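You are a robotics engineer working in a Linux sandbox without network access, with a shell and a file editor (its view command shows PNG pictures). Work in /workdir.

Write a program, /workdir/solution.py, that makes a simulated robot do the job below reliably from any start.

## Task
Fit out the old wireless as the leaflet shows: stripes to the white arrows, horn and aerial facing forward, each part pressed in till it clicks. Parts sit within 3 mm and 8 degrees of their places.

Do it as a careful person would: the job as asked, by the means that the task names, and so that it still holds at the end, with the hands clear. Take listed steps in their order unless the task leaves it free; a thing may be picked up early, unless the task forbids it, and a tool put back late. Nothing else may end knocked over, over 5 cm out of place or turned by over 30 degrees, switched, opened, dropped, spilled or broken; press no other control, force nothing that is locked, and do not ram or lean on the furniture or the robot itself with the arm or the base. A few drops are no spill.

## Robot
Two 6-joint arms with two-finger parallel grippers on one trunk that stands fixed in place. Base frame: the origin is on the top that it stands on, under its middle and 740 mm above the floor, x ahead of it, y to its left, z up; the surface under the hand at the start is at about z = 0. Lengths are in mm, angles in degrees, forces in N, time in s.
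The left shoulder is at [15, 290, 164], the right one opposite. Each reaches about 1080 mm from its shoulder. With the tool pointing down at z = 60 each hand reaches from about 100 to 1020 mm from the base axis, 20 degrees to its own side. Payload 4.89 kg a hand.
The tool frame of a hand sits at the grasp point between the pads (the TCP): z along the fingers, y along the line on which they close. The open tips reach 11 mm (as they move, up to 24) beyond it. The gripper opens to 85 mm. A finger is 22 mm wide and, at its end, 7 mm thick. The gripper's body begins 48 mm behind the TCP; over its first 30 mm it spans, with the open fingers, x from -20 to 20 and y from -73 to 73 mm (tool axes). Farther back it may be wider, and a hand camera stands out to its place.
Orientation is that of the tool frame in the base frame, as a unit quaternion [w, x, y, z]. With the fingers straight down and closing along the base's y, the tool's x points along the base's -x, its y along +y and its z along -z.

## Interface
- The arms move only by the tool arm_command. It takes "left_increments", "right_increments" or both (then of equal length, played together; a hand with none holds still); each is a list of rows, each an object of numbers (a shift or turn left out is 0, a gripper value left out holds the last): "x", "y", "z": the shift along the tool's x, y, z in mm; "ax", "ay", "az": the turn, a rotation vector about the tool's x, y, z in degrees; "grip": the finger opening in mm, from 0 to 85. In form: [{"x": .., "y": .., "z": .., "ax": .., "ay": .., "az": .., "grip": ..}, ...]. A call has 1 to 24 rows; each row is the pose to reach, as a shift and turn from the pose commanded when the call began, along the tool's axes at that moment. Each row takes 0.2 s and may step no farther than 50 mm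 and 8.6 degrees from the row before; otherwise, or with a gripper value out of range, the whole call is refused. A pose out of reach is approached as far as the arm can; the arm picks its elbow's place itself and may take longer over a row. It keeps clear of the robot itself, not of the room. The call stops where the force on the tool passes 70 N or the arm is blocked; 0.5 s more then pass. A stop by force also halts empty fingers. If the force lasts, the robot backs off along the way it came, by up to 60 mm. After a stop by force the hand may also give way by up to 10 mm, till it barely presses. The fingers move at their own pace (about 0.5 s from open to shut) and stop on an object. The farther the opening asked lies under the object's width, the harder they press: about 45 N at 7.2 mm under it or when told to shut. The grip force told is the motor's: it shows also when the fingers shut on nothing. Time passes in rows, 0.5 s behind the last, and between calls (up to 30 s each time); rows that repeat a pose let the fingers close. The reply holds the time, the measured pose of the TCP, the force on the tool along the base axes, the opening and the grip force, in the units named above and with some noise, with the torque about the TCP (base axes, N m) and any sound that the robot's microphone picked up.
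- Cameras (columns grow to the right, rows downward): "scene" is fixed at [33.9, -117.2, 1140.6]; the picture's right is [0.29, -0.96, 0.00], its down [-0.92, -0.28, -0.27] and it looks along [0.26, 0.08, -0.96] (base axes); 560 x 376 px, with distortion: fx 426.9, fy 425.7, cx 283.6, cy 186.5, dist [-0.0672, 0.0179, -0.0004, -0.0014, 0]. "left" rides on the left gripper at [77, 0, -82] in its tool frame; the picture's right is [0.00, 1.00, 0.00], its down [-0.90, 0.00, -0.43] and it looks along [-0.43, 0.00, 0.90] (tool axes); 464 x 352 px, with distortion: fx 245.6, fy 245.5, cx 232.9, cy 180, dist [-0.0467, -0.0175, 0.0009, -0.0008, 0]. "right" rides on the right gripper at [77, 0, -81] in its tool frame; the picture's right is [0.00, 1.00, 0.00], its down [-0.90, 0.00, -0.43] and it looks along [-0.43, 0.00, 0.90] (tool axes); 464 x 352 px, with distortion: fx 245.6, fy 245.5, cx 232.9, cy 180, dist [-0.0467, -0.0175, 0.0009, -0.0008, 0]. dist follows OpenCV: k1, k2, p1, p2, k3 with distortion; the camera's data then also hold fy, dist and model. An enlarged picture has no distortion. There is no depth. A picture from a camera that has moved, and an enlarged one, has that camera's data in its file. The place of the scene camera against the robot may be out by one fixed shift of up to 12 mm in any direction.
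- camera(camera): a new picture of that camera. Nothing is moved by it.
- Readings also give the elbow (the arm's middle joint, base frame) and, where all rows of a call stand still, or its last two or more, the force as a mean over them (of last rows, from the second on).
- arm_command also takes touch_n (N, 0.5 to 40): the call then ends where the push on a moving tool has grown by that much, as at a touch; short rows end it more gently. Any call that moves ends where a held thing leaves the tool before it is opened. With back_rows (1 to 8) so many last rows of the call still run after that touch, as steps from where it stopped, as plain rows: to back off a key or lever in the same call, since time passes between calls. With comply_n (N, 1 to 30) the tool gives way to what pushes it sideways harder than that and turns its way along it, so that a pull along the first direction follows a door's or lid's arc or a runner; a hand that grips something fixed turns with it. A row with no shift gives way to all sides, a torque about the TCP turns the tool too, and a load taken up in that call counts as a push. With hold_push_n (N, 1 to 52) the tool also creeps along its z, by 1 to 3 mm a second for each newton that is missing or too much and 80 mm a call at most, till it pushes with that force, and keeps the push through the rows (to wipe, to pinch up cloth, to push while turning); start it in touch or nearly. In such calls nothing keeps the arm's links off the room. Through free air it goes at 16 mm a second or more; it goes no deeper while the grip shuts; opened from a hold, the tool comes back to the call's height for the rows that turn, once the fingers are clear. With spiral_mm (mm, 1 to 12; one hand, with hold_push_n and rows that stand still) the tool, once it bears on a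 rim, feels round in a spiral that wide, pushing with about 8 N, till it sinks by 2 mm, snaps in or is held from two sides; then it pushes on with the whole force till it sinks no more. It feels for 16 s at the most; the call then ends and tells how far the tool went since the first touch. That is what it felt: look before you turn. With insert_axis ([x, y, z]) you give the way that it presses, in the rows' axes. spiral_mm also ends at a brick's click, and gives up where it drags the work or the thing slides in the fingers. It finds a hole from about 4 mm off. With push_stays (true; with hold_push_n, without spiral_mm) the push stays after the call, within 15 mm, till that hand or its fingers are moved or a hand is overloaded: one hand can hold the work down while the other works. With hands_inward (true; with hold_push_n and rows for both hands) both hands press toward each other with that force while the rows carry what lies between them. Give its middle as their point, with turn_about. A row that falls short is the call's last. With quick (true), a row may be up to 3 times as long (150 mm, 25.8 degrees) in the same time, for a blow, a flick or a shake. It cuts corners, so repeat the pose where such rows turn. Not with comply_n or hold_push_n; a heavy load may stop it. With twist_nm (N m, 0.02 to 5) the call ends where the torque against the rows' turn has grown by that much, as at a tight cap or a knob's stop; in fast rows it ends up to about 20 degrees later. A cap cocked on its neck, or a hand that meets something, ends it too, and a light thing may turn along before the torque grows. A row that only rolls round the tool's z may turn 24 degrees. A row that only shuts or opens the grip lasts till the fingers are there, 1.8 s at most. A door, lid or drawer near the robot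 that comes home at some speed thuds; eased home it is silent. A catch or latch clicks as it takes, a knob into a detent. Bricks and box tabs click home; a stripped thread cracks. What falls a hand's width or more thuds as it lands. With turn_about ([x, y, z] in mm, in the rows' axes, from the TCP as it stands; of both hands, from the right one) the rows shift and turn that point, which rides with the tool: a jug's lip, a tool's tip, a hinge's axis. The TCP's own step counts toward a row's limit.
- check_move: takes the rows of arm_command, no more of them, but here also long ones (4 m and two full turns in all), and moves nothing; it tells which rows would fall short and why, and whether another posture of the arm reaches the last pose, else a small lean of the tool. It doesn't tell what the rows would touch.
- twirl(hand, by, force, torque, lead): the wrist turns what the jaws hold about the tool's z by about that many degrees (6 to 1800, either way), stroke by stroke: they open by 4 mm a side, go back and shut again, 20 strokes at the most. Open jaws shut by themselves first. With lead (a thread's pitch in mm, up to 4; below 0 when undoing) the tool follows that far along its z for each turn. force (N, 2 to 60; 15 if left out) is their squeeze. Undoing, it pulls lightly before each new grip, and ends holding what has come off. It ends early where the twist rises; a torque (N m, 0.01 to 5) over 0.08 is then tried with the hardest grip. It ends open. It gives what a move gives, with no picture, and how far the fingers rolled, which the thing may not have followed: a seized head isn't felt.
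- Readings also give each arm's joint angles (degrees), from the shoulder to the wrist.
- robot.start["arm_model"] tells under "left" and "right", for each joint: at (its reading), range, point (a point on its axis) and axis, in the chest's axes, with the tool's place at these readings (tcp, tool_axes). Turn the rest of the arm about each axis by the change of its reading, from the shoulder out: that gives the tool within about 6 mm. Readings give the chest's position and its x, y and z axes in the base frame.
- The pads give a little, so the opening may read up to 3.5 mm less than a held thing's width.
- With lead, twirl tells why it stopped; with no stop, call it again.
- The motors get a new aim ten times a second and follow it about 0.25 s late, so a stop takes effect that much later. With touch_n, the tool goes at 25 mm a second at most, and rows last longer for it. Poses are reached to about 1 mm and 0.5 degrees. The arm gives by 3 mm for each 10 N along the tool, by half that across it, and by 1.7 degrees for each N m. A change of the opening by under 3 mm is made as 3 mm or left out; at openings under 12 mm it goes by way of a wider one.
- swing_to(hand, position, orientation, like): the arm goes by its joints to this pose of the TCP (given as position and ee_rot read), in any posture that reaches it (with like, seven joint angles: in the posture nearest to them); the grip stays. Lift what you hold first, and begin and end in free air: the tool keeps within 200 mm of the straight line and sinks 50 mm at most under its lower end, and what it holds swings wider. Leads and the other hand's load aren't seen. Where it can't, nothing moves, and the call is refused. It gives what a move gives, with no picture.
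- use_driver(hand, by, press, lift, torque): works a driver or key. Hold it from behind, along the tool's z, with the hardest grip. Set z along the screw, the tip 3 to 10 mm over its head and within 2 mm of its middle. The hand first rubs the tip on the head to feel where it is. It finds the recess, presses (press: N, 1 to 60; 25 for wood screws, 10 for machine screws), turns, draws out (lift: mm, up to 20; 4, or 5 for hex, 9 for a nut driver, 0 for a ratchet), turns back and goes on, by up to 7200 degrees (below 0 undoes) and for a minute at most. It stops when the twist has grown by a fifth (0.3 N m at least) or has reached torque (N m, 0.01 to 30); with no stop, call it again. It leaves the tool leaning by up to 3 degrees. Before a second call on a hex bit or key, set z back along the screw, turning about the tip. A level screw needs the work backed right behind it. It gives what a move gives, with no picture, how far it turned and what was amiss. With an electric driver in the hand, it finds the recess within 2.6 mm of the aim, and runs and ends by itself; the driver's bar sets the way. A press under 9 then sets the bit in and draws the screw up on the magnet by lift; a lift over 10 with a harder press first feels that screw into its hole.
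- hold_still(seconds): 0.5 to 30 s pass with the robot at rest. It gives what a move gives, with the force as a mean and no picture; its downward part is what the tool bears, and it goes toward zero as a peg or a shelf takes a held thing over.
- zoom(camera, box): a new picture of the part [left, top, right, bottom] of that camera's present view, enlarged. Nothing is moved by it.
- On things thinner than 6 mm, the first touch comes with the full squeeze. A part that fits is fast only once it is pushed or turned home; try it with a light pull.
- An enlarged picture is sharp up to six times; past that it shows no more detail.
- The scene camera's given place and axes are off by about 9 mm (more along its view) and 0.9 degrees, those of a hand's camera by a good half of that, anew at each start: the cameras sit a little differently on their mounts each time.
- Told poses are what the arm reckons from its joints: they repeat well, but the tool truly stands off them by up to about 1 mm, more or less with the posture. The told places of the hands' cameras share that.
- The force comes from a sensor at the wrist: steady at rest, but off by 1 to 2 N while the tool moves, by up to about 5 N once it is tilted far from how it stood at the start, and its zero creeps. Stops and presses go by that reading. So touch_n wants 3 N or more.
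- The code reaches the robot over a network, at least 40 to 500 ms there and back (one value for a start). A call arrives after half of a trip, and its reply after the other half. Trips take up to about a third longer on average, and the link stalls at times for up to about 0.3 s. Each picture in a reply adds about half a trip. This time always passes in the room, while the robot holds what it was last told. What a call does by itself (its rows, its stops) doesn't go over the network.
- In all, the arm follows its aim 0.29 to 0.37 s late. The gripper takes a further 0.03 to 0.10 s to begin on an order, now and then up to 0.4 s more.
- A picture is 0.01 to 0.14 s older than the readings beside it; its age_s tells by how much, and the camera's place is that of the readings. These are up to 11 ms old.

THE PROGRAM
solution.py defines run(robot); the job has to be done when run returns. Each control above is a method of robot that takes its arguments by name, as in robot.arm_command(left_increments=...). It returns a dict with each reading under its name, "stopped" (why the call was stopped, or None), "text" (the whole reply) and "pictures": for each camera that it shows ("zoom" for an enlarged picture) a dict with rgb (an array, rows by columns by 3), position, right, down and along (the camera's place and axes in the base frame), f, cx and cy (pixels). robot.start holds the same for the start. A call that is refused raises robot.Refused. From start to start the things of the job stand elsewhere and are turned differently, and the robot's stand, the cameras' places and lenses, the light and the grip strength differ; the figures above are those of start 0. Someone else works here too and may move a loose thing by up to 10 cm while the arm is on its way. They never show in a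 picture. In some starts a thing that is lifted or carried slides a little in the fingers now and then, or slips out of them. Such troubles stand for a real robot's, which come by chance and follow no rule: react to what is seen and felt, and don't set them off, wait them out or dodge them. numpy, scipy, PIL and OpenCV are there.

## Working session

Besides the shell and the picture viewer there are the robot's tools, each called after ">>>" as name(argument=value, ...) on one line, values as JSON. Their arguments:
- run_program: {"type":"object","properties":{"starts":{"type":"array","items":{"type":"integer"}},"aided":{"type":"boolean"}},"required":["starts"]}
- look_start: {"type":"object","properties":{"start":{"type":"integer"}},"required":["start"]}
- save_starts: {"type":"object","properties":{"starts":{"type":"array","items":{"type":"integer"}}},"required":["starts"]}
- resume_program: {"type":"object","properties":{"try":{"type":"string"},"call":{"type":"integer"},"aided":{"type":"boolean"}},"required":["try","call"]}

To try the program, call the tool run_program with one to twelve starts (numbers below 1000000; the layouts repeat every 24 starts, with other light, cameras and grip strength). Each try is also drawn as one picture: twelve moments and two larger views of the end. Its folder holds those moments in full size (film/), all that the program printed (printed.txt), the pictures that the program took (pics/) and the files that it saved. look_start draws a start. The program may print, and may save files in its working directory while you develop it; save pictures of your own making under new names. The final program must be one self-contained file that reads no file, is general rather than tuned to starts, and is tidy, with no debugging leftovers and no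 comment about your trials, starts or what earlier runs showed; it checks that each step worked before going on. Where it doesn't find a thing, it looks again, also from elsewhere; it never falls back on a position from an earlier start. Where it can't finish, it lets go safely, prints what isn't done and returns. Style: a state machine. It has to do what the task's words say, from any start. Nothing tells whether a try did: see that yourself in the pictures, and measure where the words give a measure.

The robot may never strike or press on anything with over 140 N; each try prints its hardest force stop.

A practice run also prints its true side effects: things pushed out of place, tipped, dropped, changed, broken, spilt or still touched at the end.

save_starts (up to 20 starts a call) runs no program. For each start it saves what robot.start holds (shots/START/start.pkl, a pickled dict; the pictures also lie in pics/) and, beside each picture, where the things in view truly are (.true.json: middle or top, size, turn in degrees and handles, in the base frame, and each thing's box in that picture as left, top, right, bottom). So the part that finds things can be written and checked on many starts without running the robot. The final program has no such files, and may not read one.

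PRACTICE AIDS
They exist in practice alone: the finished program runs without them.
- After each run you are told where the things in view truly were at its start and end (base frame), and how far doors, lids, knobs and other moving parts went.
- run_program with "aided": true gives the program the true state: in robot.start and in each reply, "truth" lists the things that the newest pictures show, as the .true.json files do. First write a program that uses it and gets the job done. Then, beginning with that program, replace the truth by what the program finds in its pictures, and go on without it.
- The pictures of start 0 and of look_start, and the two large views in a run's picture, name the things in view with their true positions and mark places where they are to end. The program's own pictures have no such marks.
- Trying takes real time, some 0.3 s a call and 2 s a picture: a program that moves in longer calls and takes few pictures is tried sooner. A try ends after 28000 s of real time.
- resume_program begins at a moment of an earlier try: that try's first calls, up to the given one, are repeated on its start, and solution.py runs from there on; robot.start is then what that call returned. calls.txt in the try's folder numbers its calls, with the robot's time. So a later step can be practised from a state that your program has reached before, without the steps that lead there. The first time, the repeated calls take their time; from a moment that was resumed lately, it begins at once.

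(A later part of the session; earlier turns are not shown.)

```bash
cd /workdir && cat src/a_geom.py src/b_shape.py src/c_models.py src/c_parts.py
```

```text
from functools import cached_property
from itertools import compress

import cv2
import numpy as np
from scipy import ndimage
from scipy.optimize import least_squares
from scipy.sparse.csgraph import dijkstra
from scipy.spatial import ConvexHull
from scipy.spatial.transform import Rotation

# ---------------------------------------------------------------- poses (4 x 4, mm)

X, Y, Z = np.eye(3)


def pose(rot=None, at=(0, 0, 0)):
    t = np.eye(4)
    if rot is not None:
        t[:3, :3] = rot
    t[:3, 3] = at
    return t


def shift(x=0.0, y=0.0, z=0.0):
    return pose(at=(x, y, z))


def turn(axis, degrees):
    return pose(Rotation.from_rotvec(np.radians(degrees) * np.asarray(axis, float)).as_matrix())


def inv(t):
    back = np.zeros_like(t)
    back[..., :3, :3] = np.swapaxes(t[..., :3, :3], -1, -2)
    back[..., :3, 3:] = -back[..., :3, :3] @ t[..., :3, 3:]
    back[..., 3, 3] = 1
    return back


def nudge(v):
    """The pose for a shift v[:3] and a rotation vector v[3:6] in radians."""
    return pose(Rotation.from_rotvec(v[3:6]).as_matrix(), v[:3])


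def apply(t, points):
    return np.asarray(points, float) @ t[:3, :3].T + t[:3, 3]


def unit(v):
    v = np.asarray(v, float)
    return v / np.maximum(np.linalg.norm(v, axis=-1, keepdims=True), 1e-9)


def frame(z, y_hint, at=(0, 0, 0)):
    """The pose with this z axis whose y axis lies nearest to the hint."""
    z = unit(z)
    x = np.cross(y_hint, z)
    if np.linalg.norm(x) < 1e-6:
        x = np.cross(np.roll(z, 1) * (1, -1, 2), z)
    x = unit(x)
    return pose(np.column_stack([x, np.cross(z, x), z]), at)


def angle(a, b):
    return np.degrees(np.arccos(np.clip((unit(a) * unit(b)).sum(-1), -1, 1)))


def gap(a, b):
    """Distance and angle between two poses."""
    cos = ((a[..., :3, :3] * b[..., :3, :3]).sum((-1, -2)) - 1) / 2
    return np.linalg.norm(a[..., :3, 3] - b[..., :3, 3], axis=-1), np.degrees(np.arccos(np.clip(cos, -1, 1)))


def blend(a, b, share):
    d = inv(a) @ b
    return a @ nudge(np.r_[d[:3, 3], Rotation.from_matrix(d[:3, :3]).as_rotvec()] * share)


def heading(v):
    return np.degrees(np.arctan2(v[1], v[0]))


def wrap(degrees, period=360.0):
    return (degrees + period / 2) % period - period / 2


def slant(bearing, lean):
    """Unit vectors that lean from the vertical toward a bearing."""
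    bearing, lean = np.broadcast_arrays(np.radians(bearing), np.radians(lean))
    return np.stack([np.cos(bearing) * np.sin(lean), np.sin(bearing) * np.sin(lean), np.cos(lean)], -1)


# ---------------------------------------------------------------- shapes

def lathe(colour, profile, at=np.eye(4), sides=28):
    """A turned piece from (radius, height) pairs, as a colour and a stack of rings."""
    a = np.arange(sides) * 2 * np.pi / sides
    return colour, apply(at, [np.column_stack([r * np.cos(a), r * np.sin(a), 0 * a + z]) for r, z in profile])


def rod(colour, radius, low, high, at=np.eye(4), sides=28):
    return lathe(colour, [(0, low), (radius, low), (radius, high), (0, high)], at, sides)


def block(colour, xs, ys, zs, at=np.eye(4)):
    square = np.array([(xs[0], ys[0]), (xs[1], ys[0]), (xs[1], ys[1]), (xs[0], ys[1])], float)
    middle = np.tile(square.mean(0), (4, 1))
    rings = [np.c_[xy, np.full(4, z)] for xy, z in ((middle, zs[0]), (square, zs[0]), (square, zs[1]), (middle, zs[1]))]
    return colour, apply(at, rings)


def tube(colour, path, sides=20):
    """A bent pipe through (y, z, radius) stations in the plane x = 0."""
    path = np.array(path, float)
    centres = np.c_[np.zeros(len(path)), path[:, :2]]
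    ways = np.gradient(centres, axis=0)
    return colour, np.array([lathe(colour, [(r, 0)], frame(w, np.cross(w, X), c), sides)[1][0]
                             for c, w, r in zip(centres, ways, path[:, 2])])


class Shape:
    """A rigid thing: its edges and skin for matching pictures, and a distance field.

    The last few pieces, as many as unseen, only take up room."""

    def __init__(self, pieces, cell=1.0, unseen=0):
        self.pieces, self.cell, self._field = pieces, cell, None
        edges, skin = [], []
        for colour, rings in pieces[:len(pieces) - unseen]:
            edges += self._edges(COLOURS.index(colour), rings)
            skin.append(self._skin(COLOURS.index(colour), rings))
        self.edge_at, self.edge_way, self.edge_faces, self.edge_sides, self.edge_colour = \
            (np.concatenate(column) for column in zip(*edges))
        self.edge_sharp = (self.edge_faces[:, 0] * self.edge_faces[:, 1]).sum(1) < 0.6
        self.skin_at, self.skin_normal, self.skin_area, self.skin_colour = \
            (np.concatenate(column) for column in zip(*skin))
        corners = np.concatenate([rings.reshape(-1, 3) for _, rings in pieces])
        self.low, self.high = corners.min(0), corners.max(0)
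        self.middle = (self.low + self.high) / 2
        self.reach = np.linalg.norm(corners - self.middle, axis=1).max()
        self.corners = corners[ConvexHull(corners).vertices]

    @staticmethod
    def _faces(rings):
        after = np.roll(rings, -1, 1)
        normals = np.cross(after[1:] - rings[:-1], rings[1:] - after[:-1])
        return after, normals / 2, (rings[1:] + rings[:-1] + after[1:] + after[:-1]) / 4

    def _edges(self, colour, rings):
        after, normals, centres = self._faces(rings)
        normals, found = unit(normals), []
        along = (rings[:-1], rings[1:], normals, np.roll(normals, 1, 1), centres, np.roll(centres, 1, 1))
        around = (rings[1:-1], after[1:-1], normals[:-1], normals[1:], centres[:-1], centres[1:])
        for group in (along, around):
            a, b, n1, n2, c1, c2 = (v.reshape(-1, 3) for v in group)
            count = np.ceil(np.linalg.norm(b - a, axis=1) / 2.5).astype(int) * ((n1 * n2).sum(1) < 0.9999)
            i = np.repeat(np.arange(len(a)), count)
            share = (np.arange(len(i)) - np.repeat(np.cumsum(count) - count, count) + 0.5) / count[i]
            sides = np.stack([c1, c2], 1) - ((a + b) / 2)[:, None]
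            found.append((a[i] + (b - a)[i] * share[:, None], (b - a)[i] / count[i, None],
                          np.stack([n1, n2], 1)[i], unit(sides)[i], np.full(len(i), colour)))
        return found

    def _skin(self, colour, rings):
        after, normals, _ = self._faces(rings)
        a, b, c, d, normals = (v.reshape(-1, 3) for v in (rings[:-1], after[:-1], rings[1:], after[1:], normals))
        area = np.linalg.norm(normals, axis=1)
        count = int(np.clip(area.sum() / 12, 12, 1500))
        steps = (np.arange(count) + 0.5)[:, None]
        i = np.searchsorted(np.cumsum(area), steps[:, 0] * area.sum() / count)
        u, v = steps * 0.7549 % 1, steps * 0.5698 % 1
        points = (a[i] * (1 - u) + b[i] * u) * (1 - v) + (c[i] * (1 - u) + d[i] * u) * v
        return points, unit(normals[i]), np.full(count, area.sum() / count), np.full(count, colour)

    def _build_field(self):
        self.origin = self.low - 12 * self.cell
        inside = np.zeros(np.ceil((self.high - self.low) / self.cell).astype(int) + 25, bool)
        for _, rings in self.pieces:
            for pair in zip(rings[:-1], rings[1:]):
                points = np.concatenate(pair)
                if np.linalg.svd(points - points.mean(0))[1][2] < 0.01:
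                    continue
                planes = np.unique(ConvexHull(points).equations.round(4), axis=0)
                box = tuple(slice(int(a), int(b) + 2) for a, b in
                            zip(*((np.array([points.min(0), points.max(0)]) - self.origin) / self.cell)))
                cells = np.moveaxis(np.mgrid[box], 0, -1) * self.cell + self.origin
                inside[box] |= (cells @ planes[:, :3].T + planes[:, 3]).max(-1) <= 0.01
        field = np.where(inside, 0.5 - ndimage.distance_transform_edt(inside), ndimage.distance_transform_edt(~inside) - 0.5)
        self._field = (field * self.cell).astype(np.float32)

    def distance(self, points):
        """Signed distance from points in the shape's own frame to its skin."""
        if self._field is None:
            self._build_field()
        cells = (points - self.origin) / self.cell
        near = np.clip(np.rint(cells), 0, np.array(self._field.shape) - 1).astype(int)
        beyond = np.maximum(np.abs(cells - near) - 0.5, 0)
        beyond = np.sqrt((beyond * beyond).sum(-1)) * self.cell
        value = self._field[near[..., 0], near[..., 1], near[..., 2]]
        return np.where(beyond > 0, np.hypot(value, beyond + 0.5 * np.minimum(beyond, 24 * self.cell)), value)

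    def hides(self, place, points, eye, depth=0.9):
        """Which points (base frame) this shape, standing at place, hides from the eye."""
        back = inv(place)
        points, eye = apply(back, points), apply(back, eye)
        rays = unit(eye - points)
        nearest = ((self.middle - points) * rays).sum(1)
        miss = np.linalg.norm(points + rays * nearest[:, None] - self.middle, axis=1)
        half = np.sqrt(np.maximum(self.reach ** 2 - miss ** 2, 0))
        run, end = np.maximum(nearest - half, 1.0), np.minimum(nearest + half, np.linalg.norm(eye - points, axis=1) - 25)
        hidden, live = np.zeros(len(points), bool), np.flatnonzero((half > 0) & (run < end))
        while len(live):
            clear = self.distance(points[live] + rays[live] * run[live, None])
            hidden[live] = clear < -depth * self.cell
            run[live] += np.maximum(clear, 2.0 * self.cell)
            live = live[~hidden[live] & (run[live] < end[live])]
        return hidden

    @cached_property
    def looks(self):
        """A few skin points of each colour, and the area that each shows toward each of many directions."""
        groups = [np.flatnonzero(self.skin_colour == colour) for colour in np.unique(self.skin_colour)]
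        picks = [group[np.linspace(0, len(group) - 1, min(len(group), 70)).astype(int)] for group in groups]
        areas = np.concatenate([np.full(len(pick), self.skin_area[group].sum() / len(pick)) for pick, group in zip(picks, groups)])
        i, k = np.concatenate(picks), np.arange(150)
        sights = slant(137.5 * k, np.degrees(np.arccos(1 - (k + 0.5) / 75)))
        weights = [areas * np.maximum(self.skin_normal[i] @ s, 0) ** 2 * ~self.hides(np.eye(4), self.skin_at[i], self.middle + 400 * s) for s in sights]
        return self.skin_at[i], self.skin_colour[i], np.cumsum([0] + [len(pick) for pick in picks[:-1]]), sights, np.array(weights)

    def gap(self, place, balls):
        """The least gap between this shape at place and each of a stack of ball sets."""
        local = apply(inv(place), balls[..., :3])
        outside = np.maximum(np.abs(local - self.middle) - (self.high - self.low) / 2, 0)
        gaps = np.sqrt((outside * outside).sum(-1)) - balls[..., 3]
        near = gaps < 30
        if near.any():
            gaps[near] = np.maximum(self.distance(local[near]) - balls[..., 3][near], np.where(outside[near].any(-1), gaps[near], -99))
        return gaps.min(-1)

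    def balls(self, count=150, radius=2.0):
        points = np.concatenate([self.skin_at[::max(1, len(self.skin_at) // count)], self.corners[::3]])
        return np.c_[points, np.full(len(points), radius)]


# ---------------------------------------------------------------- the things of the job
# A part's frame has its origin at the foot, z up as it is fitted and its front (the stripe) toward -y.
# The set's frame lies in its top, x along it and the front toward -y.

# For each material: log red/green, log green/blue and log brightness, their spreads, and how common it is.
PALETTE = {"other": (0.1, 0.1, 4.8, 0.45, 0.45, 0.6, 6), "brown": (0.24, 0.14, 4.42, 0.075, 0.07, 0.22, 3),
           "blue": (-0.32, -0.55, 4.9, 0.10, 0.11, 0.3, 1), "red": (0.72, 0.04, 4.62, 0.17, 0.11, 0.25, 2),
           "yellow": (0.11, 0.88, 5.02, 0.06, 0.14, 0.2, 1), "green": (-0.5, 0.31, 4.78, 0.11, 0.09, 0.25, 1),
           "brass": (0.21, 0.70, 4.72, 0.09, 0.20, 0.33, 2), "black": (0.0, 0.0, 4.3, 0.055, 0.06, 0.27, 8),
           "cream": (-0.03, 0.08, 5.37, 0.055, 0.05, 0.16, 4), "steel": (0.0, 0.0, 4.98, 0.07, 0.08, 0.32, 5),
           "wood": (0.1, 0.21, 5.15, 0.05, 0.05, 0.25, 6), "board": (0.03, 0.16, 5.13, 0.045, 0.045, 0.22, 12),
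           "table": (0.32, 0.38, 4.78, 0.06, 0.085, 0.28, 20)}
COLOURS = list(PALETTE)
SET_TOP = 72.0


def valve_shape(bulb):
    return Shape([lathe("brown", [(0, 11), (12.2, 11), (13, 12), (13, 37), (11.9, 37.01)]),
                  lathe(bulb, [(11.9, 37), (14.3, 49), (16.8, 61), (17.4, 70), (15.5, 80), (10, 87.5), (2.5, 90.5), (1.3, 95), (0, 95)]),
                  rod("other", 8.5, 0, 11, sides=12)], unseen=1)


def coil_shape(colour, radius):
    ring = lathe(colour, [(12.3, -7.6), (radius, -7.6), (radius, 7.6), (12.3, 7.6), (12.3, -7.6)], shift(z=25 + radius) @ turn(X, 90))
    pins = [rod("steel", 2, 0, 12, shift(x), 10) for x in (-9.5, 9.5)]
    return Shape([ring, block("brown", (-16, 16), (-8, 8), (12, 26)), *pins])


def knob_shape(radius):
    top = 0.8 * radius
    body = lathe("cream", [(0, 0), (radius, 0), (radius, 3), (top + 0.6, 3.5), (top, 22), (0, 22)])
    return Shape([body, block("red", (-1.3, 1.3), (-top + 0.3, 0), (22, 22.3))])


def horn_shape():
    neck = [(0, 44, 5), (9.5, 62.5, 6.5), (28, 80.5, 8.6), (37.5, 100, 10.2), (34, 116, 11.8), (22, 122.5, 13)]
    bell = [(13.3, 0), (16.9, 15), (22.6, 28), (30.3, 38), (42, 45), (30, 38.01)]
    return Shape([rod("steel", 4, 0, 20, sides=16), lathe("black", [(0, 20), (16, 20), (16, 42.5), (14.5, 44), (0, 44)]),
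                  tube("brass", neck), lathe("brass", bell, shift(0, 22, 122.5) @ turn(X, 84.5))])


def aerial_shape():
    return Shape([rod("steel", 4, 0, 20, sides=16), lathe("cream", [(0, 20), (11, 20), (11, 48.5), (9.5, 50), (0, 50)]),
                  block("wood", (-4, 4), (-4, 4), (50, 188)), block("wood", (-48, 48), (-4, 4), (136, 144)),
                  *[block("red", (-26, 26), (-5, 5), (19.5, 32), shift(z=140) @ turn(Y, a)) for a in (45, 135, 225, 315)]])


def set_shape():
    cups = [lathe("other", [(17, 0), (17, 14), (13.7, 14), (13.7, 0)], shift(x, 58)) for x in (-78, -26, 26, 78)]
    posts = [rod("other", 11, 0, 22, shift(x, 58)) for x in (-137.5, 137.5)]
    spindles = [rod("other", 3, 0, 12, shift(x, -58), 10) for x in (-100, 0, 100)]
    return Shape([block("other", (-162, 162), (-91, 91), (-SET_TOP, 0)),
                  block("other", (-168, 168), (-97, 97), (-SET_TOP, -60)), *cups, *posts, *spindles], 1.5)


def board_shape(blocks):
    return Shape([block("board", (-115, 115), (-140, 140), (0, 12))]
                 + [block("wood", (x - a, x + a), (y - b, y + b), (12, top)) for x, y, a, b, top in blocks], 1.0)


def leaflet_shape(half_width):
    """The room that the sloping leaflet takes up at the table's far side."""
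    return Shape([block("other", (0, 312), (-half_width, half_width), (-160, 0), shift(492) @ turn(Y, -60.5))], 5.0)


def unseen_shape(top):
    """The room in which parts may stand that have not been found yet."""
    return Shape([block("other", (150, 520), (-560, 560), (0, top))], 8.0)


def set_marks():
    """The flat marks on the set's top: x, y, half length, half width, angle."""
    marks = [(x, 35.25, 3.4, 3.2, 0) for x in (-78, -26, 26, 78)]
    for x, r in ((-100, 20), (0, 26), (100, 20)):
        marks += [(x + r * np.sin(np.radians(a)), r * np.cos(np.radians(a)) - 58, 2.4, 0.7, 90 - a) for a in np.linspace(-135, 135, 11)]
        marks.append((x, -60.65 - r, 3.4, 3.2, 0))
    for x in (-90, 0, 90):
        marks += [(x, y, 21.3, 2.2, 0) for y in (-11.5, 11.5)] + [(x + side, 0, 4.2, 4.2, 0) for side in (-9.5, 9.5)]
    return np.array(marks, float)


MARKS = set_marks()


class Thing:
    """Something on the table. It is looked for by its key, a patch of one colour (colour, middle, radius),
    and rests with one of the directions ups of its own frame pointing up."""

    def __init__(self, name, shape, place=None, key=None, ups=(Z,)):
        self.name, self.shape, self.place, self.key, self.ups = name, shape, place, key, ups
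        self.holes, self.opaque = [], True

    @property
    def middle(self):
        return apply(self.place, self.shape.middle)


class Site:
    """Where a part may be gripped: across its axis if it is round, else along it; only a firm site can press the part home.

    Any grip on it has its cost, and pressing by it the toll besides."""

    def __init__(self, at, axis, width, round=True, firm=True, cost=0.0, toll=0.0):
        self.at, self.axis, self.width, self.round = np.array(at, float), unit(axis), width, round
        self.firm, self.cost, self.toll = firm, cost, toll


class Part(Thing):
    """A part with its seats in the set's frame, the length of its way into them and its grip sites."""

    def __init__(self, kind, name, shape, key, ups, seats, plunge, sites):
        super().__init__(name, shape, None, key, ups)
        self.kind, self.seats, self.plunge, self.sites = kind, seats, plunge, sites
        self.step = name if kind == "valve" else kind
        self.balls, self.seat, self.traces, self.setbacks = shape.balls(), None, [], 0

    def lose(self):
        """Forgets the part's place, but for a trace at which to begin looking."""
        self.traces.append(self.middle)
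        self.place = None


def list_parts():
    """The parts in the leaflet's order."""
    def valve(name, shape, key, xs):
        sites = [Site((0, 0, 69), Z, 34.6), Site((0, 0, 60), Z, 33.6, firm=False, cost=0.3), Site((0, 0, 24), Z, 26, firm=False)]
        return Part("valve", name, shape, key, (X, Z), [shift(x, 58, -11) for x in xs], 25, sites)

    def coil(colour, radius, x):
        centre = (0, 0, 25 + radius)
        sites = [Site((0, 0, 8 + 2 * radius), Y, 15.2, round=False), Site(centre, Y, 2 * radius, cost=0.6),
                 Site((0, 0, 17), X, 32, round=False, firm=False)]
        return Part("coil", colour + " coil", coil_shape(colour, radius), (colour, centre, 0.8 * radius), (Y, Z, X),
                    [shift(x, 0, -12) @ turn(Z, a) for a in (0, 180)], 12, sites)

    def knob(name, radius, xs):
        return Part("knob", name, knob_shape(radius), ("red", (0, -0.4 * radius, 22), 4), (Z, *slant(range(0, 360, 60), 28)),
                    [shift(x, -58, 0.5) for x in xs], 11.5, [Site((0, 0, 14), Z, 1.62 * radius)])

    chrome = valve_shape("steel")
    horn_sites = [Site((0, 0, 32), Z, 32), Site((0, 30, 84), (0, 0.55, 0.83), 18, toll=1.5), Site((0, 37, 104), Z, 21, toll=1.5)]
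    aerial_sites = [Site((0, 0, 170), Y, 10, round=False), Site((0, 0, 36), Z, 22, cost=0.5)]
    return [*(valve("radio valve", chrome, ("brown", (0, 0, 24), 11), (-78, -26, 26)) for _ in range(3)),
            valve("output valve", valve_shape("blue"), ("blue", (0, 0, 66), 15), (78,)),
            coil("red", 24, -90), coil("yellow", 28, 0), coil("green", 32, 90),
            knob("large knob", 22, (0,)), knob("small knob", 16, (-100, 100)), knob("small knob", 16, (-100, 100)),
            Part("horn", "horn", horn_shape(), ("black", (0, 0, 32), 13), (Y, X, -X, Z, X + Y, Y - X), [shift(-137.5, 58, 2)], 20, horn_sites),
            Part("aerial", "aerial", aerial_shape(), ("red", (0, 0, 140), 36), (Z, Y),
                 [shift(137.5, 58, 2) @ turn(Z, a) for a in (0, 180)], 20, aerial_sites)]


def list_boards():
    """The two boards, each with the holes (kind of part, place of its foot) in which parts may stand."""
    valves = Thing("valve board", board_shape([(0, 25, 65, 20, 26), (0, 100, 65, 20, 26), (50, -85, 20, 20, 36)]))
    valves.holes = [("valve", (x, y, 15.5)) for x in (-40, 40) for y in (25, 100)] + [("horn", (50, -85, 16))]
    coils = Thing("coil board", board_shape([(0, 0, 115, 14, 26), (0, 100, 20, 20, 36)]))
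    coils.holes = [("coil", (x, 0, 14)) for x in (-75, 0, 75)] + [("aerial", (0, 100, 16))]
    return [valves, coils]
```

```bash
cd /workdir && cat src/d_view.py src/e_fit.py src/e_find.py
```

```text
# ---------------------------------------------------------------- pictures

class View:
    """A hand camera's picture, free of distortion, with the camera's corrected place."""

    def __init__(self, picture, hand, robot):
        self.hand, self.robot = hand, robot
        self.rgb, self.f = picture["rgb"], float(picture["f"])
        self.centre = np.array([picture["cx"], picture["cy"]]) - 0.5
        if picture.get("dist") is not None:
            lens = np.array([[self.f, 0, self.centre[0]], [0, picture["fy"], self.centre[1]], [0, 0, 1]])
            self.rgb = cv2.undistort(self.rgb, lens, np.asarray(picture["dist"], float))
        self.told = frame(picture["along"], picture["down"], picture["position"])
        self.set_mount(hand.mount)
        self.size = np.array(self.rgb.shape[1::-1])
        self.tone = np.log(cv2.GaussianBlur(self.rgb * hand.gains, (0, 0), 0.7) + 24)

    def set_mount(self, mount):
        self.place = self.told @ mount
        self.eye = self.place[:3, 3]

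    def correct(self, change):
        self.place = change @ self.place
        self.eye = self.place[:3, 3]

    @cached_property
    def odds(self):
        """For each pixel, the chance that it shows each material."""
        red, green, blue = np.moveaxis(self.tone, -1, 0)
        odds = np.empty(red.shape + (len(PALETTE),), np.float32)
        for k, (u0, w0, b0, du, dw, db, common) in enumerate(PALETTE.values()):
            b = ((red + green + blue) / 3 - b0) / db
            u, w = (red - green - u0) / du + 0.5 * b, (green - blue - w0) / dw + 0.4 * b
            odds[..., k] = common / (du * dw * db) * (1 + (b * b + 1.3 * u * u + 1.8 * (w - 0.6 * u) ** 2) / 6) ** -4.5
        odds /= odds.sum(-1, keepdims=True)
        # Thin red lines on a pale ground blur into it, and show only against their surroundings.
        ground = cv2.morphologyEx(self.tone, cv2.MORPH_CLOSE, np.ones((9, 9)))
        dip = ground - self.tone
        streak = np.clip((dip[..., 1] - dip[..., 0] - 0.08) / 0.14, 0, 1) * (dip[..., 2] < 1.25 * dip[..., 1]) * (ground[..., 0] - ground[..., 1] < 0.14)
        odds[..., COLOURS.index("red")] = np.maximum(odds[..., COLOURS.index("red")], streak)
        return odds

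    @cached_property
    def open(self):
        """Which pixels the robot leaves free."""
        mask = np.ones(self.rgb.shape[:2], np.uint8)
        for ball in self.robot[self.depth(self.robot[:, :3]) > self.robot[:, 3] + 12]:
            cv2.circle(mask, np.int32(self.pixels(ball[:3])).tolist(), int(ball[3] * self.f / self.depth(ball[:3])), 0, -1)
        return mask

    def at(self, pixels):
        cells = np.clip(np.rint(pixels), 0, self.size - 1).astype(int)
        return cells[..., 1], cells[..., 0]

    def share(self, pixels, colours):
        return np.where(colours > 0, self.odds[(*self.at(pixels), colours)], 0.4)

    def depth(self, points):
        return (points - self.eye) @ self.place[:3, 2]

    def pixels(self, points):
        local = (points - self.eye) @ self.place[:3, :3]
        return local[..., :2] / np.maximum(local[..., 2:], 1.0) * self.f + self.centre

    def rays(self, pixels):
        flat = (np.asarray(pixels, float) - self.centre) / self.f
        return unit(flat @ self.place[:3, :2].T + self.place[:3, 2])

    def on_level(self, pixels, z):
        rays = self.rays(pixels)
        return self.eye + rays * (z - self.eye[2]) / np.minimum(rays[..., 2:], -0.02)

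    def shows(self, pixels, rim=2):
        return ((pixels >= rim) & (pixels <= self.size - 1 - rim)).all(-1)


def sample(image, pixels):
    """Values of an image at a grid (rows, columns, 2) of sub-pixel places."""
    pixels = np.asarray(pixels, np.float32)
    if not pixels.size:
        return np.zeros(pixels.shape[:-1] + image.shape[2:], image.dtype)
    return cv2.remap(image, pixels[..., 0], pixels[..., 1], cv2.INTER_LINEAR, borderMode=cv2.BORDER_REPLICATE)


def behind_balls(balls, points, eye):
    """Which points lie behind any of these balls as seen from the eye."""
    centres, rays = balls[:, :3] - eye, points - eye
    lengths = np.linalg.norm(rays, axis=1, keepdims=True)
    along = (rays / lengths) @ centres.T
    return (((centres * centres).sum(1) - along ** 2 < balls[:, 3] ** 2) & (along > balls[:, 3] + 10) & (along < lengths)).any(1)


def unhidden(view, points, blockers):
    free = view.shows(view.pixels(points)) & ~behind_balls(view.robot, points, view.eye)
    for shape, place in blockers:
        free[free] = ~shape.hides(place, points[free], view.eye)
    return free


def outline(view, shape, place, blockers=()):
    """The shape's visible edge points, with outward normals in the picture, lengths, colours and kinds."""
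    eye = apply(inv(place), view.eye)
    facing = np.einsum("nki,ni->nk", shape.edge_faces, unit(eye - shape.edge_at))
    rim = (facing > 0).sum(1) == 1
    i = np.flatnonzero(rim | (shape.edge_sharp & (facing > 0.12).all(1)))
    points = apply(place, shape.edge_at[i])
    free = unhidden(view, points, [(shape, place), *blockers])
    i, points = i[free], points[free]
    pixels = view.pixels(points)
    way = view.pixels(points + shape.edge_way[i] @ place[:3, :3].T) - pixels
    normals = unit(way[:, ::-1] * (1, -1))
    inner = view.pixels(points + shape.edge_sides[i, facing[i].argmax(1)] @ place[:3, :3].T) - pixels
    normals *= np.where((inner * normals).sum(1) > 0, -1, 1)[:, None]
    return points, normals, np.linalg.norm(way, axis=1) * view.depth(points) / view.f, shape.edge_colour[i], rim[i]


# ---------------------------------------------------------------- fitting a shape to pictures

STEPS = np.linspace(-1, 1, 41)


def edge_profiles(view, shape, place, blockers, reach):
    """Along a line across each visible edge point: how much each step looks like that edge."""
    points, normals, lengths, colours, rim = outline(view, shape, place, blockers)
    scale = view.f / view.depth(points)
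    pixels = view.pixels(points)[:, None] + normals[:, None] * (scale[:, None] * STEPS * reach)[..., None]
    across = normals[:, None] * np.maximum(0.8, scale * reach / 30)[:, None, None]
    contrast, askew = (np.linalg.norm(sample(view.tone, pixels + d) - sample(view.tone, pixels - d), axis=-1) for d in (across, across[..., ::-1] * (1, -1)))
    contrast = np.maximum(contrast - 0.8 * askew, 0)
    strength = contrast ** 2 / (contrast + 0.12)
    depth = normals[:, None] * np.maximum(2.2, scale * 0.3 * reach)[:, None, None]
    inner, outer = (view.share(pixels + side * depth, colours[:, None]) for side in (-1, 1))
    like = np.minimum(strength, 0.35) ** 2 * strength * np.where(rim[:, None], (0.05 + inner) * (1.15 - outer), 1.0)
    like = like / (like.max(1, keepdims=True, initial=0) + 1e-5)
    # A mirror shows its surroundings at its rim, so only a slender piece of one has a sure outline.
    local = apply(inv(place), points)
    mirror = (colours == COLOURS.index("steel")) & (np.hypot(local[:, 0], local[:, 1]) > 10.5)
    lengths = lengths * np.where(mirror, 0.04, np.where(rim, 1.0, 0.6))
    outward = unit(np.cross(view.rays(view.pixels(points)), np.cross(normals @ view.place[:3, :2].T, view.place[:3, 2])))
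    outward *= np.sign(((outward @ view.place[:3, :2]) * normals).sum(1))[:, None]
    return points, outward, lengths, like, strength


def fit(shape, place, views, blockers=(), reaches=(6, 3, 1.5), sway=(30, 30, 30, 30, 30, 30), about=None, anchor=None, wobbles=None):
    """The place at which the shape's edges lie on those in the views, and the share of them that does.

    It may differ from the anchor by about sway (mm and degrees, in the frame about); each view may be off by its wobble."""
    anchor = place if anchor is None else anchor
    about = anchor @ shift(*shape.middle) if about is None else about
    wobbles = np.full(len(views), 0.7) if wobbles is None else np.asarray(wobbles, float)
    prior = 1 / np.r_[np.array(sway) * np.r_[1, 1, 1, np.radians([1, 1, 1])], np.repeat(wobbles, 3)] ** 2
    offsets = np.zeros((len(views), 3))
    for reach in reaches:
        rows, likes, weights = [], [], []
        for k, view in enumerate(views):
            points, outward, lengths, like, _ = edge_profiles(view, shape, shift(*offsets[k]) @ place, blockers, reach)
            local, row = outward @ about[:3, :3], np.zeros((len(points), len(prior)))
            row[:, :6] = np.c_[local, np.cross(apply(inv(about), points), local)]
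            row[:, 6 + 3 * k:9 + 3 * k] = outward
            rows.append(row), likes.append(like), weights.append(lengths)
        rows, likes, weights = map(np.concatenate, (rows, likes, weights))
        so_far = inv(about) @ place @ inv(anchor) @ about
        so_far = np.r_[so_far[:3, 3], Rotation.from_matrix(so_far[:3, :3]).as_rotvec(), offsets.ravel()]
        x = np.zeros(len(prior))
        for spread in np.geomspace(0.7, 0.18, 10) * reach:
            odds = likes * np.exp(-0.5 * ((STEPS * reach - (rows @ x)[:, None]) / spread) ** 2)
            total = odds.sum(1) + 1e-9
            trust = weights * total / (total + 0.3) / (12 * (0.1 + spread ** 2))
            x = np.linalg.solve(rows.T @ (rows * trust[:, None]) + np.diag(prior), rows.T @ (trust * (odds @ STEPS) * reach / total) - prior * so_far)
        place, offsets = about @ nudge(x) @ inv(about) @ place, offsets + x[6:].reshape(-1, 3)
    return place, support(shape, [shift(*offset) @ place for offset in offsets], views, blockers)


def support(shape, places, views, blockers=()):
    """The share of the shape's visible edges that the views bear out."""
    found, whole = 0.0, 40.0
    for view, place in zip(views, places):
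        _, _, lengths, like, strength = edge_profiles(view, shape, place, blockers, 3.0)
        near = np.abs(STEPS) * 3 < 0.4 + 0.6 * view.depth(apply(place, shape.middle)) / view.f
        found += lengths @ (np.sqrt(like) * np.minimum(strength / 0.06, 1))[:, near].max(1, initial=0)
        whole += lengths.sum()
    return found / whole


# ---------------------------------------------------------------- finding things

def gather(views, grid, response):
    """The mean, over the views that see each grid point, of a response computed from each view."""
    total, count = np.zeros(grid.shape[:-1], np.float32), np.full(grid.shape[:-1], 0.5, np.float32)
    for view in views:
        pixels = view.pixels(grid)
        seen = view.shows(pixels)
        cells = view.at(pixels[seen])
        total[seen] += response(view)[cells] * view.open[cells]
        count[seen] += view.open[cells]
    return total / count


def spot_keys(views, key, low, high):
    """Points within a box where the views agree on a patch of the key's colour and size, best first."""
    colour, _, radius = key
    step = 3.0 if radius < 8 else 5.0
    grid = np.stack([level_grid(low, high, z, step) for z in np.arange(low[2], high[2], 2 * step)]).astype(np.float32)

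    def response(view):
        size, odds = radius * view.f / (view.eye[2] - 40), np.ascontiguousarray(view.odds[..., COLOURS.index(colour)])
        return cv2.GaussianBlur(odds, (0, 0), 0.6 * size) - (2.5 if radius < 8 else 0.8) * cv2.blur(odds, (int(6 * size) | 1,) * 2)

    score = gather(views, grid, response)
    peaks = (score == ndimage.maximum_filter(score, (7, *[int(2.2 * max(radius, 8) / step) | 1] * 2))) & (score > 0.04)
    return grid[peaks][np.argsort(-score[peaks])].astype(float)


def cover(shape, places, views):
    """For each of a stack of places, how well the views show each of the shape's colours there, from 0 to 1."""
    points, colours, firsts, sights, weights = shape.looks
    points = np.float32(points @ places[:, :3, :3].transpose(0, 2, 1) + places[:, None, :3, 3])
    found, whole = 0.0, 1e-6
    for view in views:
        pixels = view.pixels(points)
        weight = weights[(np.einsum("nji,nj->ni", places[:, :3, :3], view.eye - points[:, 0]) @ sights.T).argmax(1)]
        seen = view.shows(pixels) * view.open[view.at(pixels)]
        found += np.add.reduceat(weight * np.where(seen, np.minimum(view.share(pixels, colours) / 0.6, 1), 0.25), firsts, 1)
        whole += np.add.reduceat(weight, firsts, 1)
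    say = np.sqrt(whole)
    return np.exp((say * np.log(found / whole + 0.08)).sum(1) / say.sum(1)) - 0.08 - np.maximum(-points[..., 2].min(1) - 3, 0) / 30


def improve(thing, places, views, dice, spreads):
    """Random search from a stack of places for the best cover; gives the better ones with their scores."""
    _, key_at, radius = thing.key
    places = places @ shift(*key_at)
    for spread in spreads:
        jitter = dice.normal(0, spread, (len(places), 12, 6)) * ([0.35 * radius + 2] * 3 + [0.14] * 3)
        jitter[:, 0] = 0
        tries = np.repeat(places[:, None], 12, 1)
        tries[..., :3, :3] = Rotation.from_rotvec(jitter[..., 3:].reshape(-1, 3)).as_matrix().reshape(-1, 12, 3, 3) @ tries[..., :3, :3]
        tries[..., :3, 3] += jitter[..., :3]
        scores = cover(thing.shape, tries.reshape(-1, 4, 4) @ shift(*-np.array(key_at)), views).reshape(-1, 12)
        best = np.argsort(-scores.max(1))[:10]
        places, scores = tries[best, scores[best].argmax(1)], scores[best].max(1)
    return places @ shift(*-np.array(key_at)), scores


def showing(views, point, count=4):
    """The views that show a point best."""
    def rating(view):
        pixel = view.pixels(point)
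        return np.minimum(pixel, view.size - pixel).min() * max(view.depth(point), 0) / view.f * view.open[view.at(pixel)]

    return [view for view in sorted(views, key=rating, reverse=True)[:count] if rating(view) > 3]


def match(part, place, views, blockers, reaches, **options):
    """Fits a part to the views; gives its place and how sure that is, from 0 to 1."""
    options.setdefault("sway", (12, 12, 12, 15, 15, 0.01 if part.kind == "valve" else 15))
    place, edges = fit(part.shape, place, views, blockers, reaches, **options)
    return place, edges * np.sqrt(max(agreement(part.shape, place, views, blockers), 0))


def agreement(shape, place, views, blockers):
    """How well the views show each of the shape's colours where it faces them; the worst colour counts most."""
    points, normals = apply(place, shape.skin_at), shape.skin_normal @ place[:3, :3].T
    found, whole = np.zeros(len(COLOURS)), np.zeros(len(COLOURS))
    for view in views:
        facing = (unit(view.eye - points) * normals).sum(1)
        i = np.flatnonzero(facing > 0.3)
        i = i[unhidden(view, points[i], [(shape, place), *blockers])]
        weight, share = facing[i] ** 3 * shape.skin_area[i], view.share(view.pixels(points[i]), shape.skin_colour[i])
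        found += np.bincount(shape.skin_colour[i], weight * np.minimum(share / 0.4, 1), len(COLOURS))
        whole += np.bincount(shape.skin_colour[i], weight, len(COLOURS))
    weight = np.minimum(whole, 40 * len(views))
    return np.exp(weight @ np.log(found / (whole + 1e-6) + 0.02) / weight.sum()) if weight.sum() else 0.0


def search(part, views, world, low=(110, -570), high=(720, 590), top=60.0):
    """The likely places of a part like this one in a region, with how sure each is, best first."""
    others, yaws = world.standing([part]), np.array([turn(Z, yaw) for yaw in range(0, 360, 15)])
    turns = np.concatenate([yaws @ inv(frame(up, X + 2 * Y + 3 * Z)) for up in part.ups]) @ shift(*-np.array(part.key[1]))
    spots = spot_keys(views, part.key, (*low, 12), (*high, top + part.shape.reach))
    for shape, place in others:
        spots = spots[shape.distance(apply(inv(place), spots)) > -2]
    leads = []
    for spot in spots[:30]:
        near, places = showing(views, spot), shift(*spot) @ turns
        if near:
            places, scores = improve(part, places[np.argsort(-cover(part.shape, places, near))[:20]], near, world.dice, (1.0,))
            leads.append((scores[0] + 0.2 * (len(leads) < 3), places, near))
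    starts = []
    for _, places, near in sorted(leads, key=lambda lead: -lead[0])[:9]:
        places, scores = improve(part, places, near, world.dice, (0.8, 0.5, 0.3, 0.15))
        starts.append((near, [p for k, p in enumerate(places) if scores[k] > max(0.15, scores[0] - 0.15) and (gap(places[:k], p)[1] > 30).all()][:3]))
    for board in world.things:
        for kind, foot in board.holes if board.place is not None else ():
            places = board.place @ shift(*foot) @ (yaws[:1] if kind in ("coil", "valve") else yaws)
            near = showing(views, apply(places[0], part.shape.middle))
            if kind == part.kind and near and ((places[0, :2, 3] > low) & (places[0, :2, 3] < high)).all():
                starts.append((near, places[np.argsort(-cover(part.shape, places, near))[:2]]))
    found = [max((match(part, p, near, others, (6, 3.5, 2.5)) for p in places), key=lambda f: f[1]) for near, places in starts if len(places)]
    return sorted(found, key=lambda f: -f[1])


def search_boards(views, boards, world):
    """Places the boards where the views show their pale rectangles."""
    grid = level_grid((0, -700), (640, 700), 12, 5.0)
    pale = gather(views, grid, lambda view: view.odds[..., [COLOURS.index(c) for c in ("board", "wood", "cream")]].sum(-1)) * (grid[..., 0] < 540)
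    cells, scores = level_grid((-200, -200), (201, 201), 0, 5.0), []
    for yaw in range(0, 180, 4):
        beyond = (np.abs(apply(turn(Z, -yaw), cells))[..., :2] - (115, 140)).max(-1)
        scores.append(cv2.filter2D(pale, -1, np.float32((beyond < 0) - 1.5 * ((beyond > 0) & (beyond < 18))), borderType=cv2.BORDER_CONSTANT))
    scores, fits = np.array(scores), []
    for _ in boards:
        k, row, column = np.unravel_index(scores.argmax(), scores.shape)
        at = grid[row, column] * (1, 1, 0)
        scores[:, np.linalg.norm(grid - at, axis=-1) < 230] = -np.inf
        near = [view for view in views if view.shows(view.pixels(at), -150)]
        fits.append([max((fit(board.shape, shift(*at) @ turn(Z, 4 * k + half), near, world.standing(boards), (14, 7, 3), (30, 30, 0.1, 0.02, 0.02, 10))
                          for half in (0, 180)), key=lambda f: f[1]) for board in boards])
    if fits[0][0][1] + fits[1][1][1] < fits[0][1][1] + fits[1][0][1]:
        fits.reverse()
    for k, board in enumerate(boards):
        board.place = fits[k][k][0] if fits[k][k][1] > 0.3 else None


AROUND = np.arange(0, 360, 2)


def base_bands(view, place, blockers):
    """Round a valve's base: how pale it is, and how squarely the view sees it there (0 where it doesn't)."""
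    normals = slant(AROUND - 90, 90)
    points = apply(place, 13.3 * normals + np.arange(20.0, 35.0, 2)[:, None, None] * Z)
    facing = (unit(view.eye - points[3]) * (normals @ place[:3, :3].T)).sum(1)
    seen = unhidden(view, points.reshape(-1, 3), blockers).reshape(points.shape[:2]) & (facing > 0.1)
    pale = np.ma.masked_array(sample(view.tone, view.pixels(points))[..., 2], ~seen)
    weight = np.where(seen.sum(0) >= 3, facing, 0)
    pale = np.ma.median(pale, 0).filled(0)
    return pale - (np.percentile(pale[weight > 0], 35) if weight.any() else 0), weight


def find_stripe(shape, place, views, blockers, within=180):
    """The valve's place turned so that its front lies on the white stripe, how clear the stripe is, and how well each side was seen."""
    total, whole, worst = np.zeros(len(AROUND)), np.full(len(AROUND), 0.05), np.full(len(AROUND), 9.0)
    for view in views:
        seen = fit(shape, place, [view], blockers, (2, 1.2), (1.5, 1.5, 1.5, 0.7, 0.7, 0.01), place @ shift(z=26))[0]
        pale, weight = base_bands(view, seen, [(shape, seen), *blockers])
        inner = np.sort([np.roll(pale, k) for k in range(-3, 4)], 0)[:4].mean(0)
        sides = [np.where(np.roll(weight, 8 * s) > 0.15, np.mean([np.roll(pale, k * s) for k in (7, 8, 9)], 0), 0) for s in (-1, 1)]
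        score = inner - 0.7 * np.maximum(*sides) - 0.3 * np.minimum(*sides)
        weight = np.maximum(weight - 0.25, 0) * (np.roll(weight, 3) * np.roll(weight, -3) > 0)
        total, whole = total + weight * score, whole + weight
        worst = np.minimum(worst, np.where(weight > 0.25, ndimage.maximum_filter1d(score, 9, mode="wrap"), 9))
    score = np.minimum(total / whole, 2 * worst)
    best = np.where(np.abs(wrap(AROUND)) <= within, score, -9).argmax()
    near = np.maximum(np.roll(score, 5 - best)[:11] - 0.5 * score[best], 1e-6)
    return place @ turn(Z, AROUND[best] + 2 * (near @ np.arange(-5, 6)) / near.sum()), score[best], np.roll(whole, -best)
```

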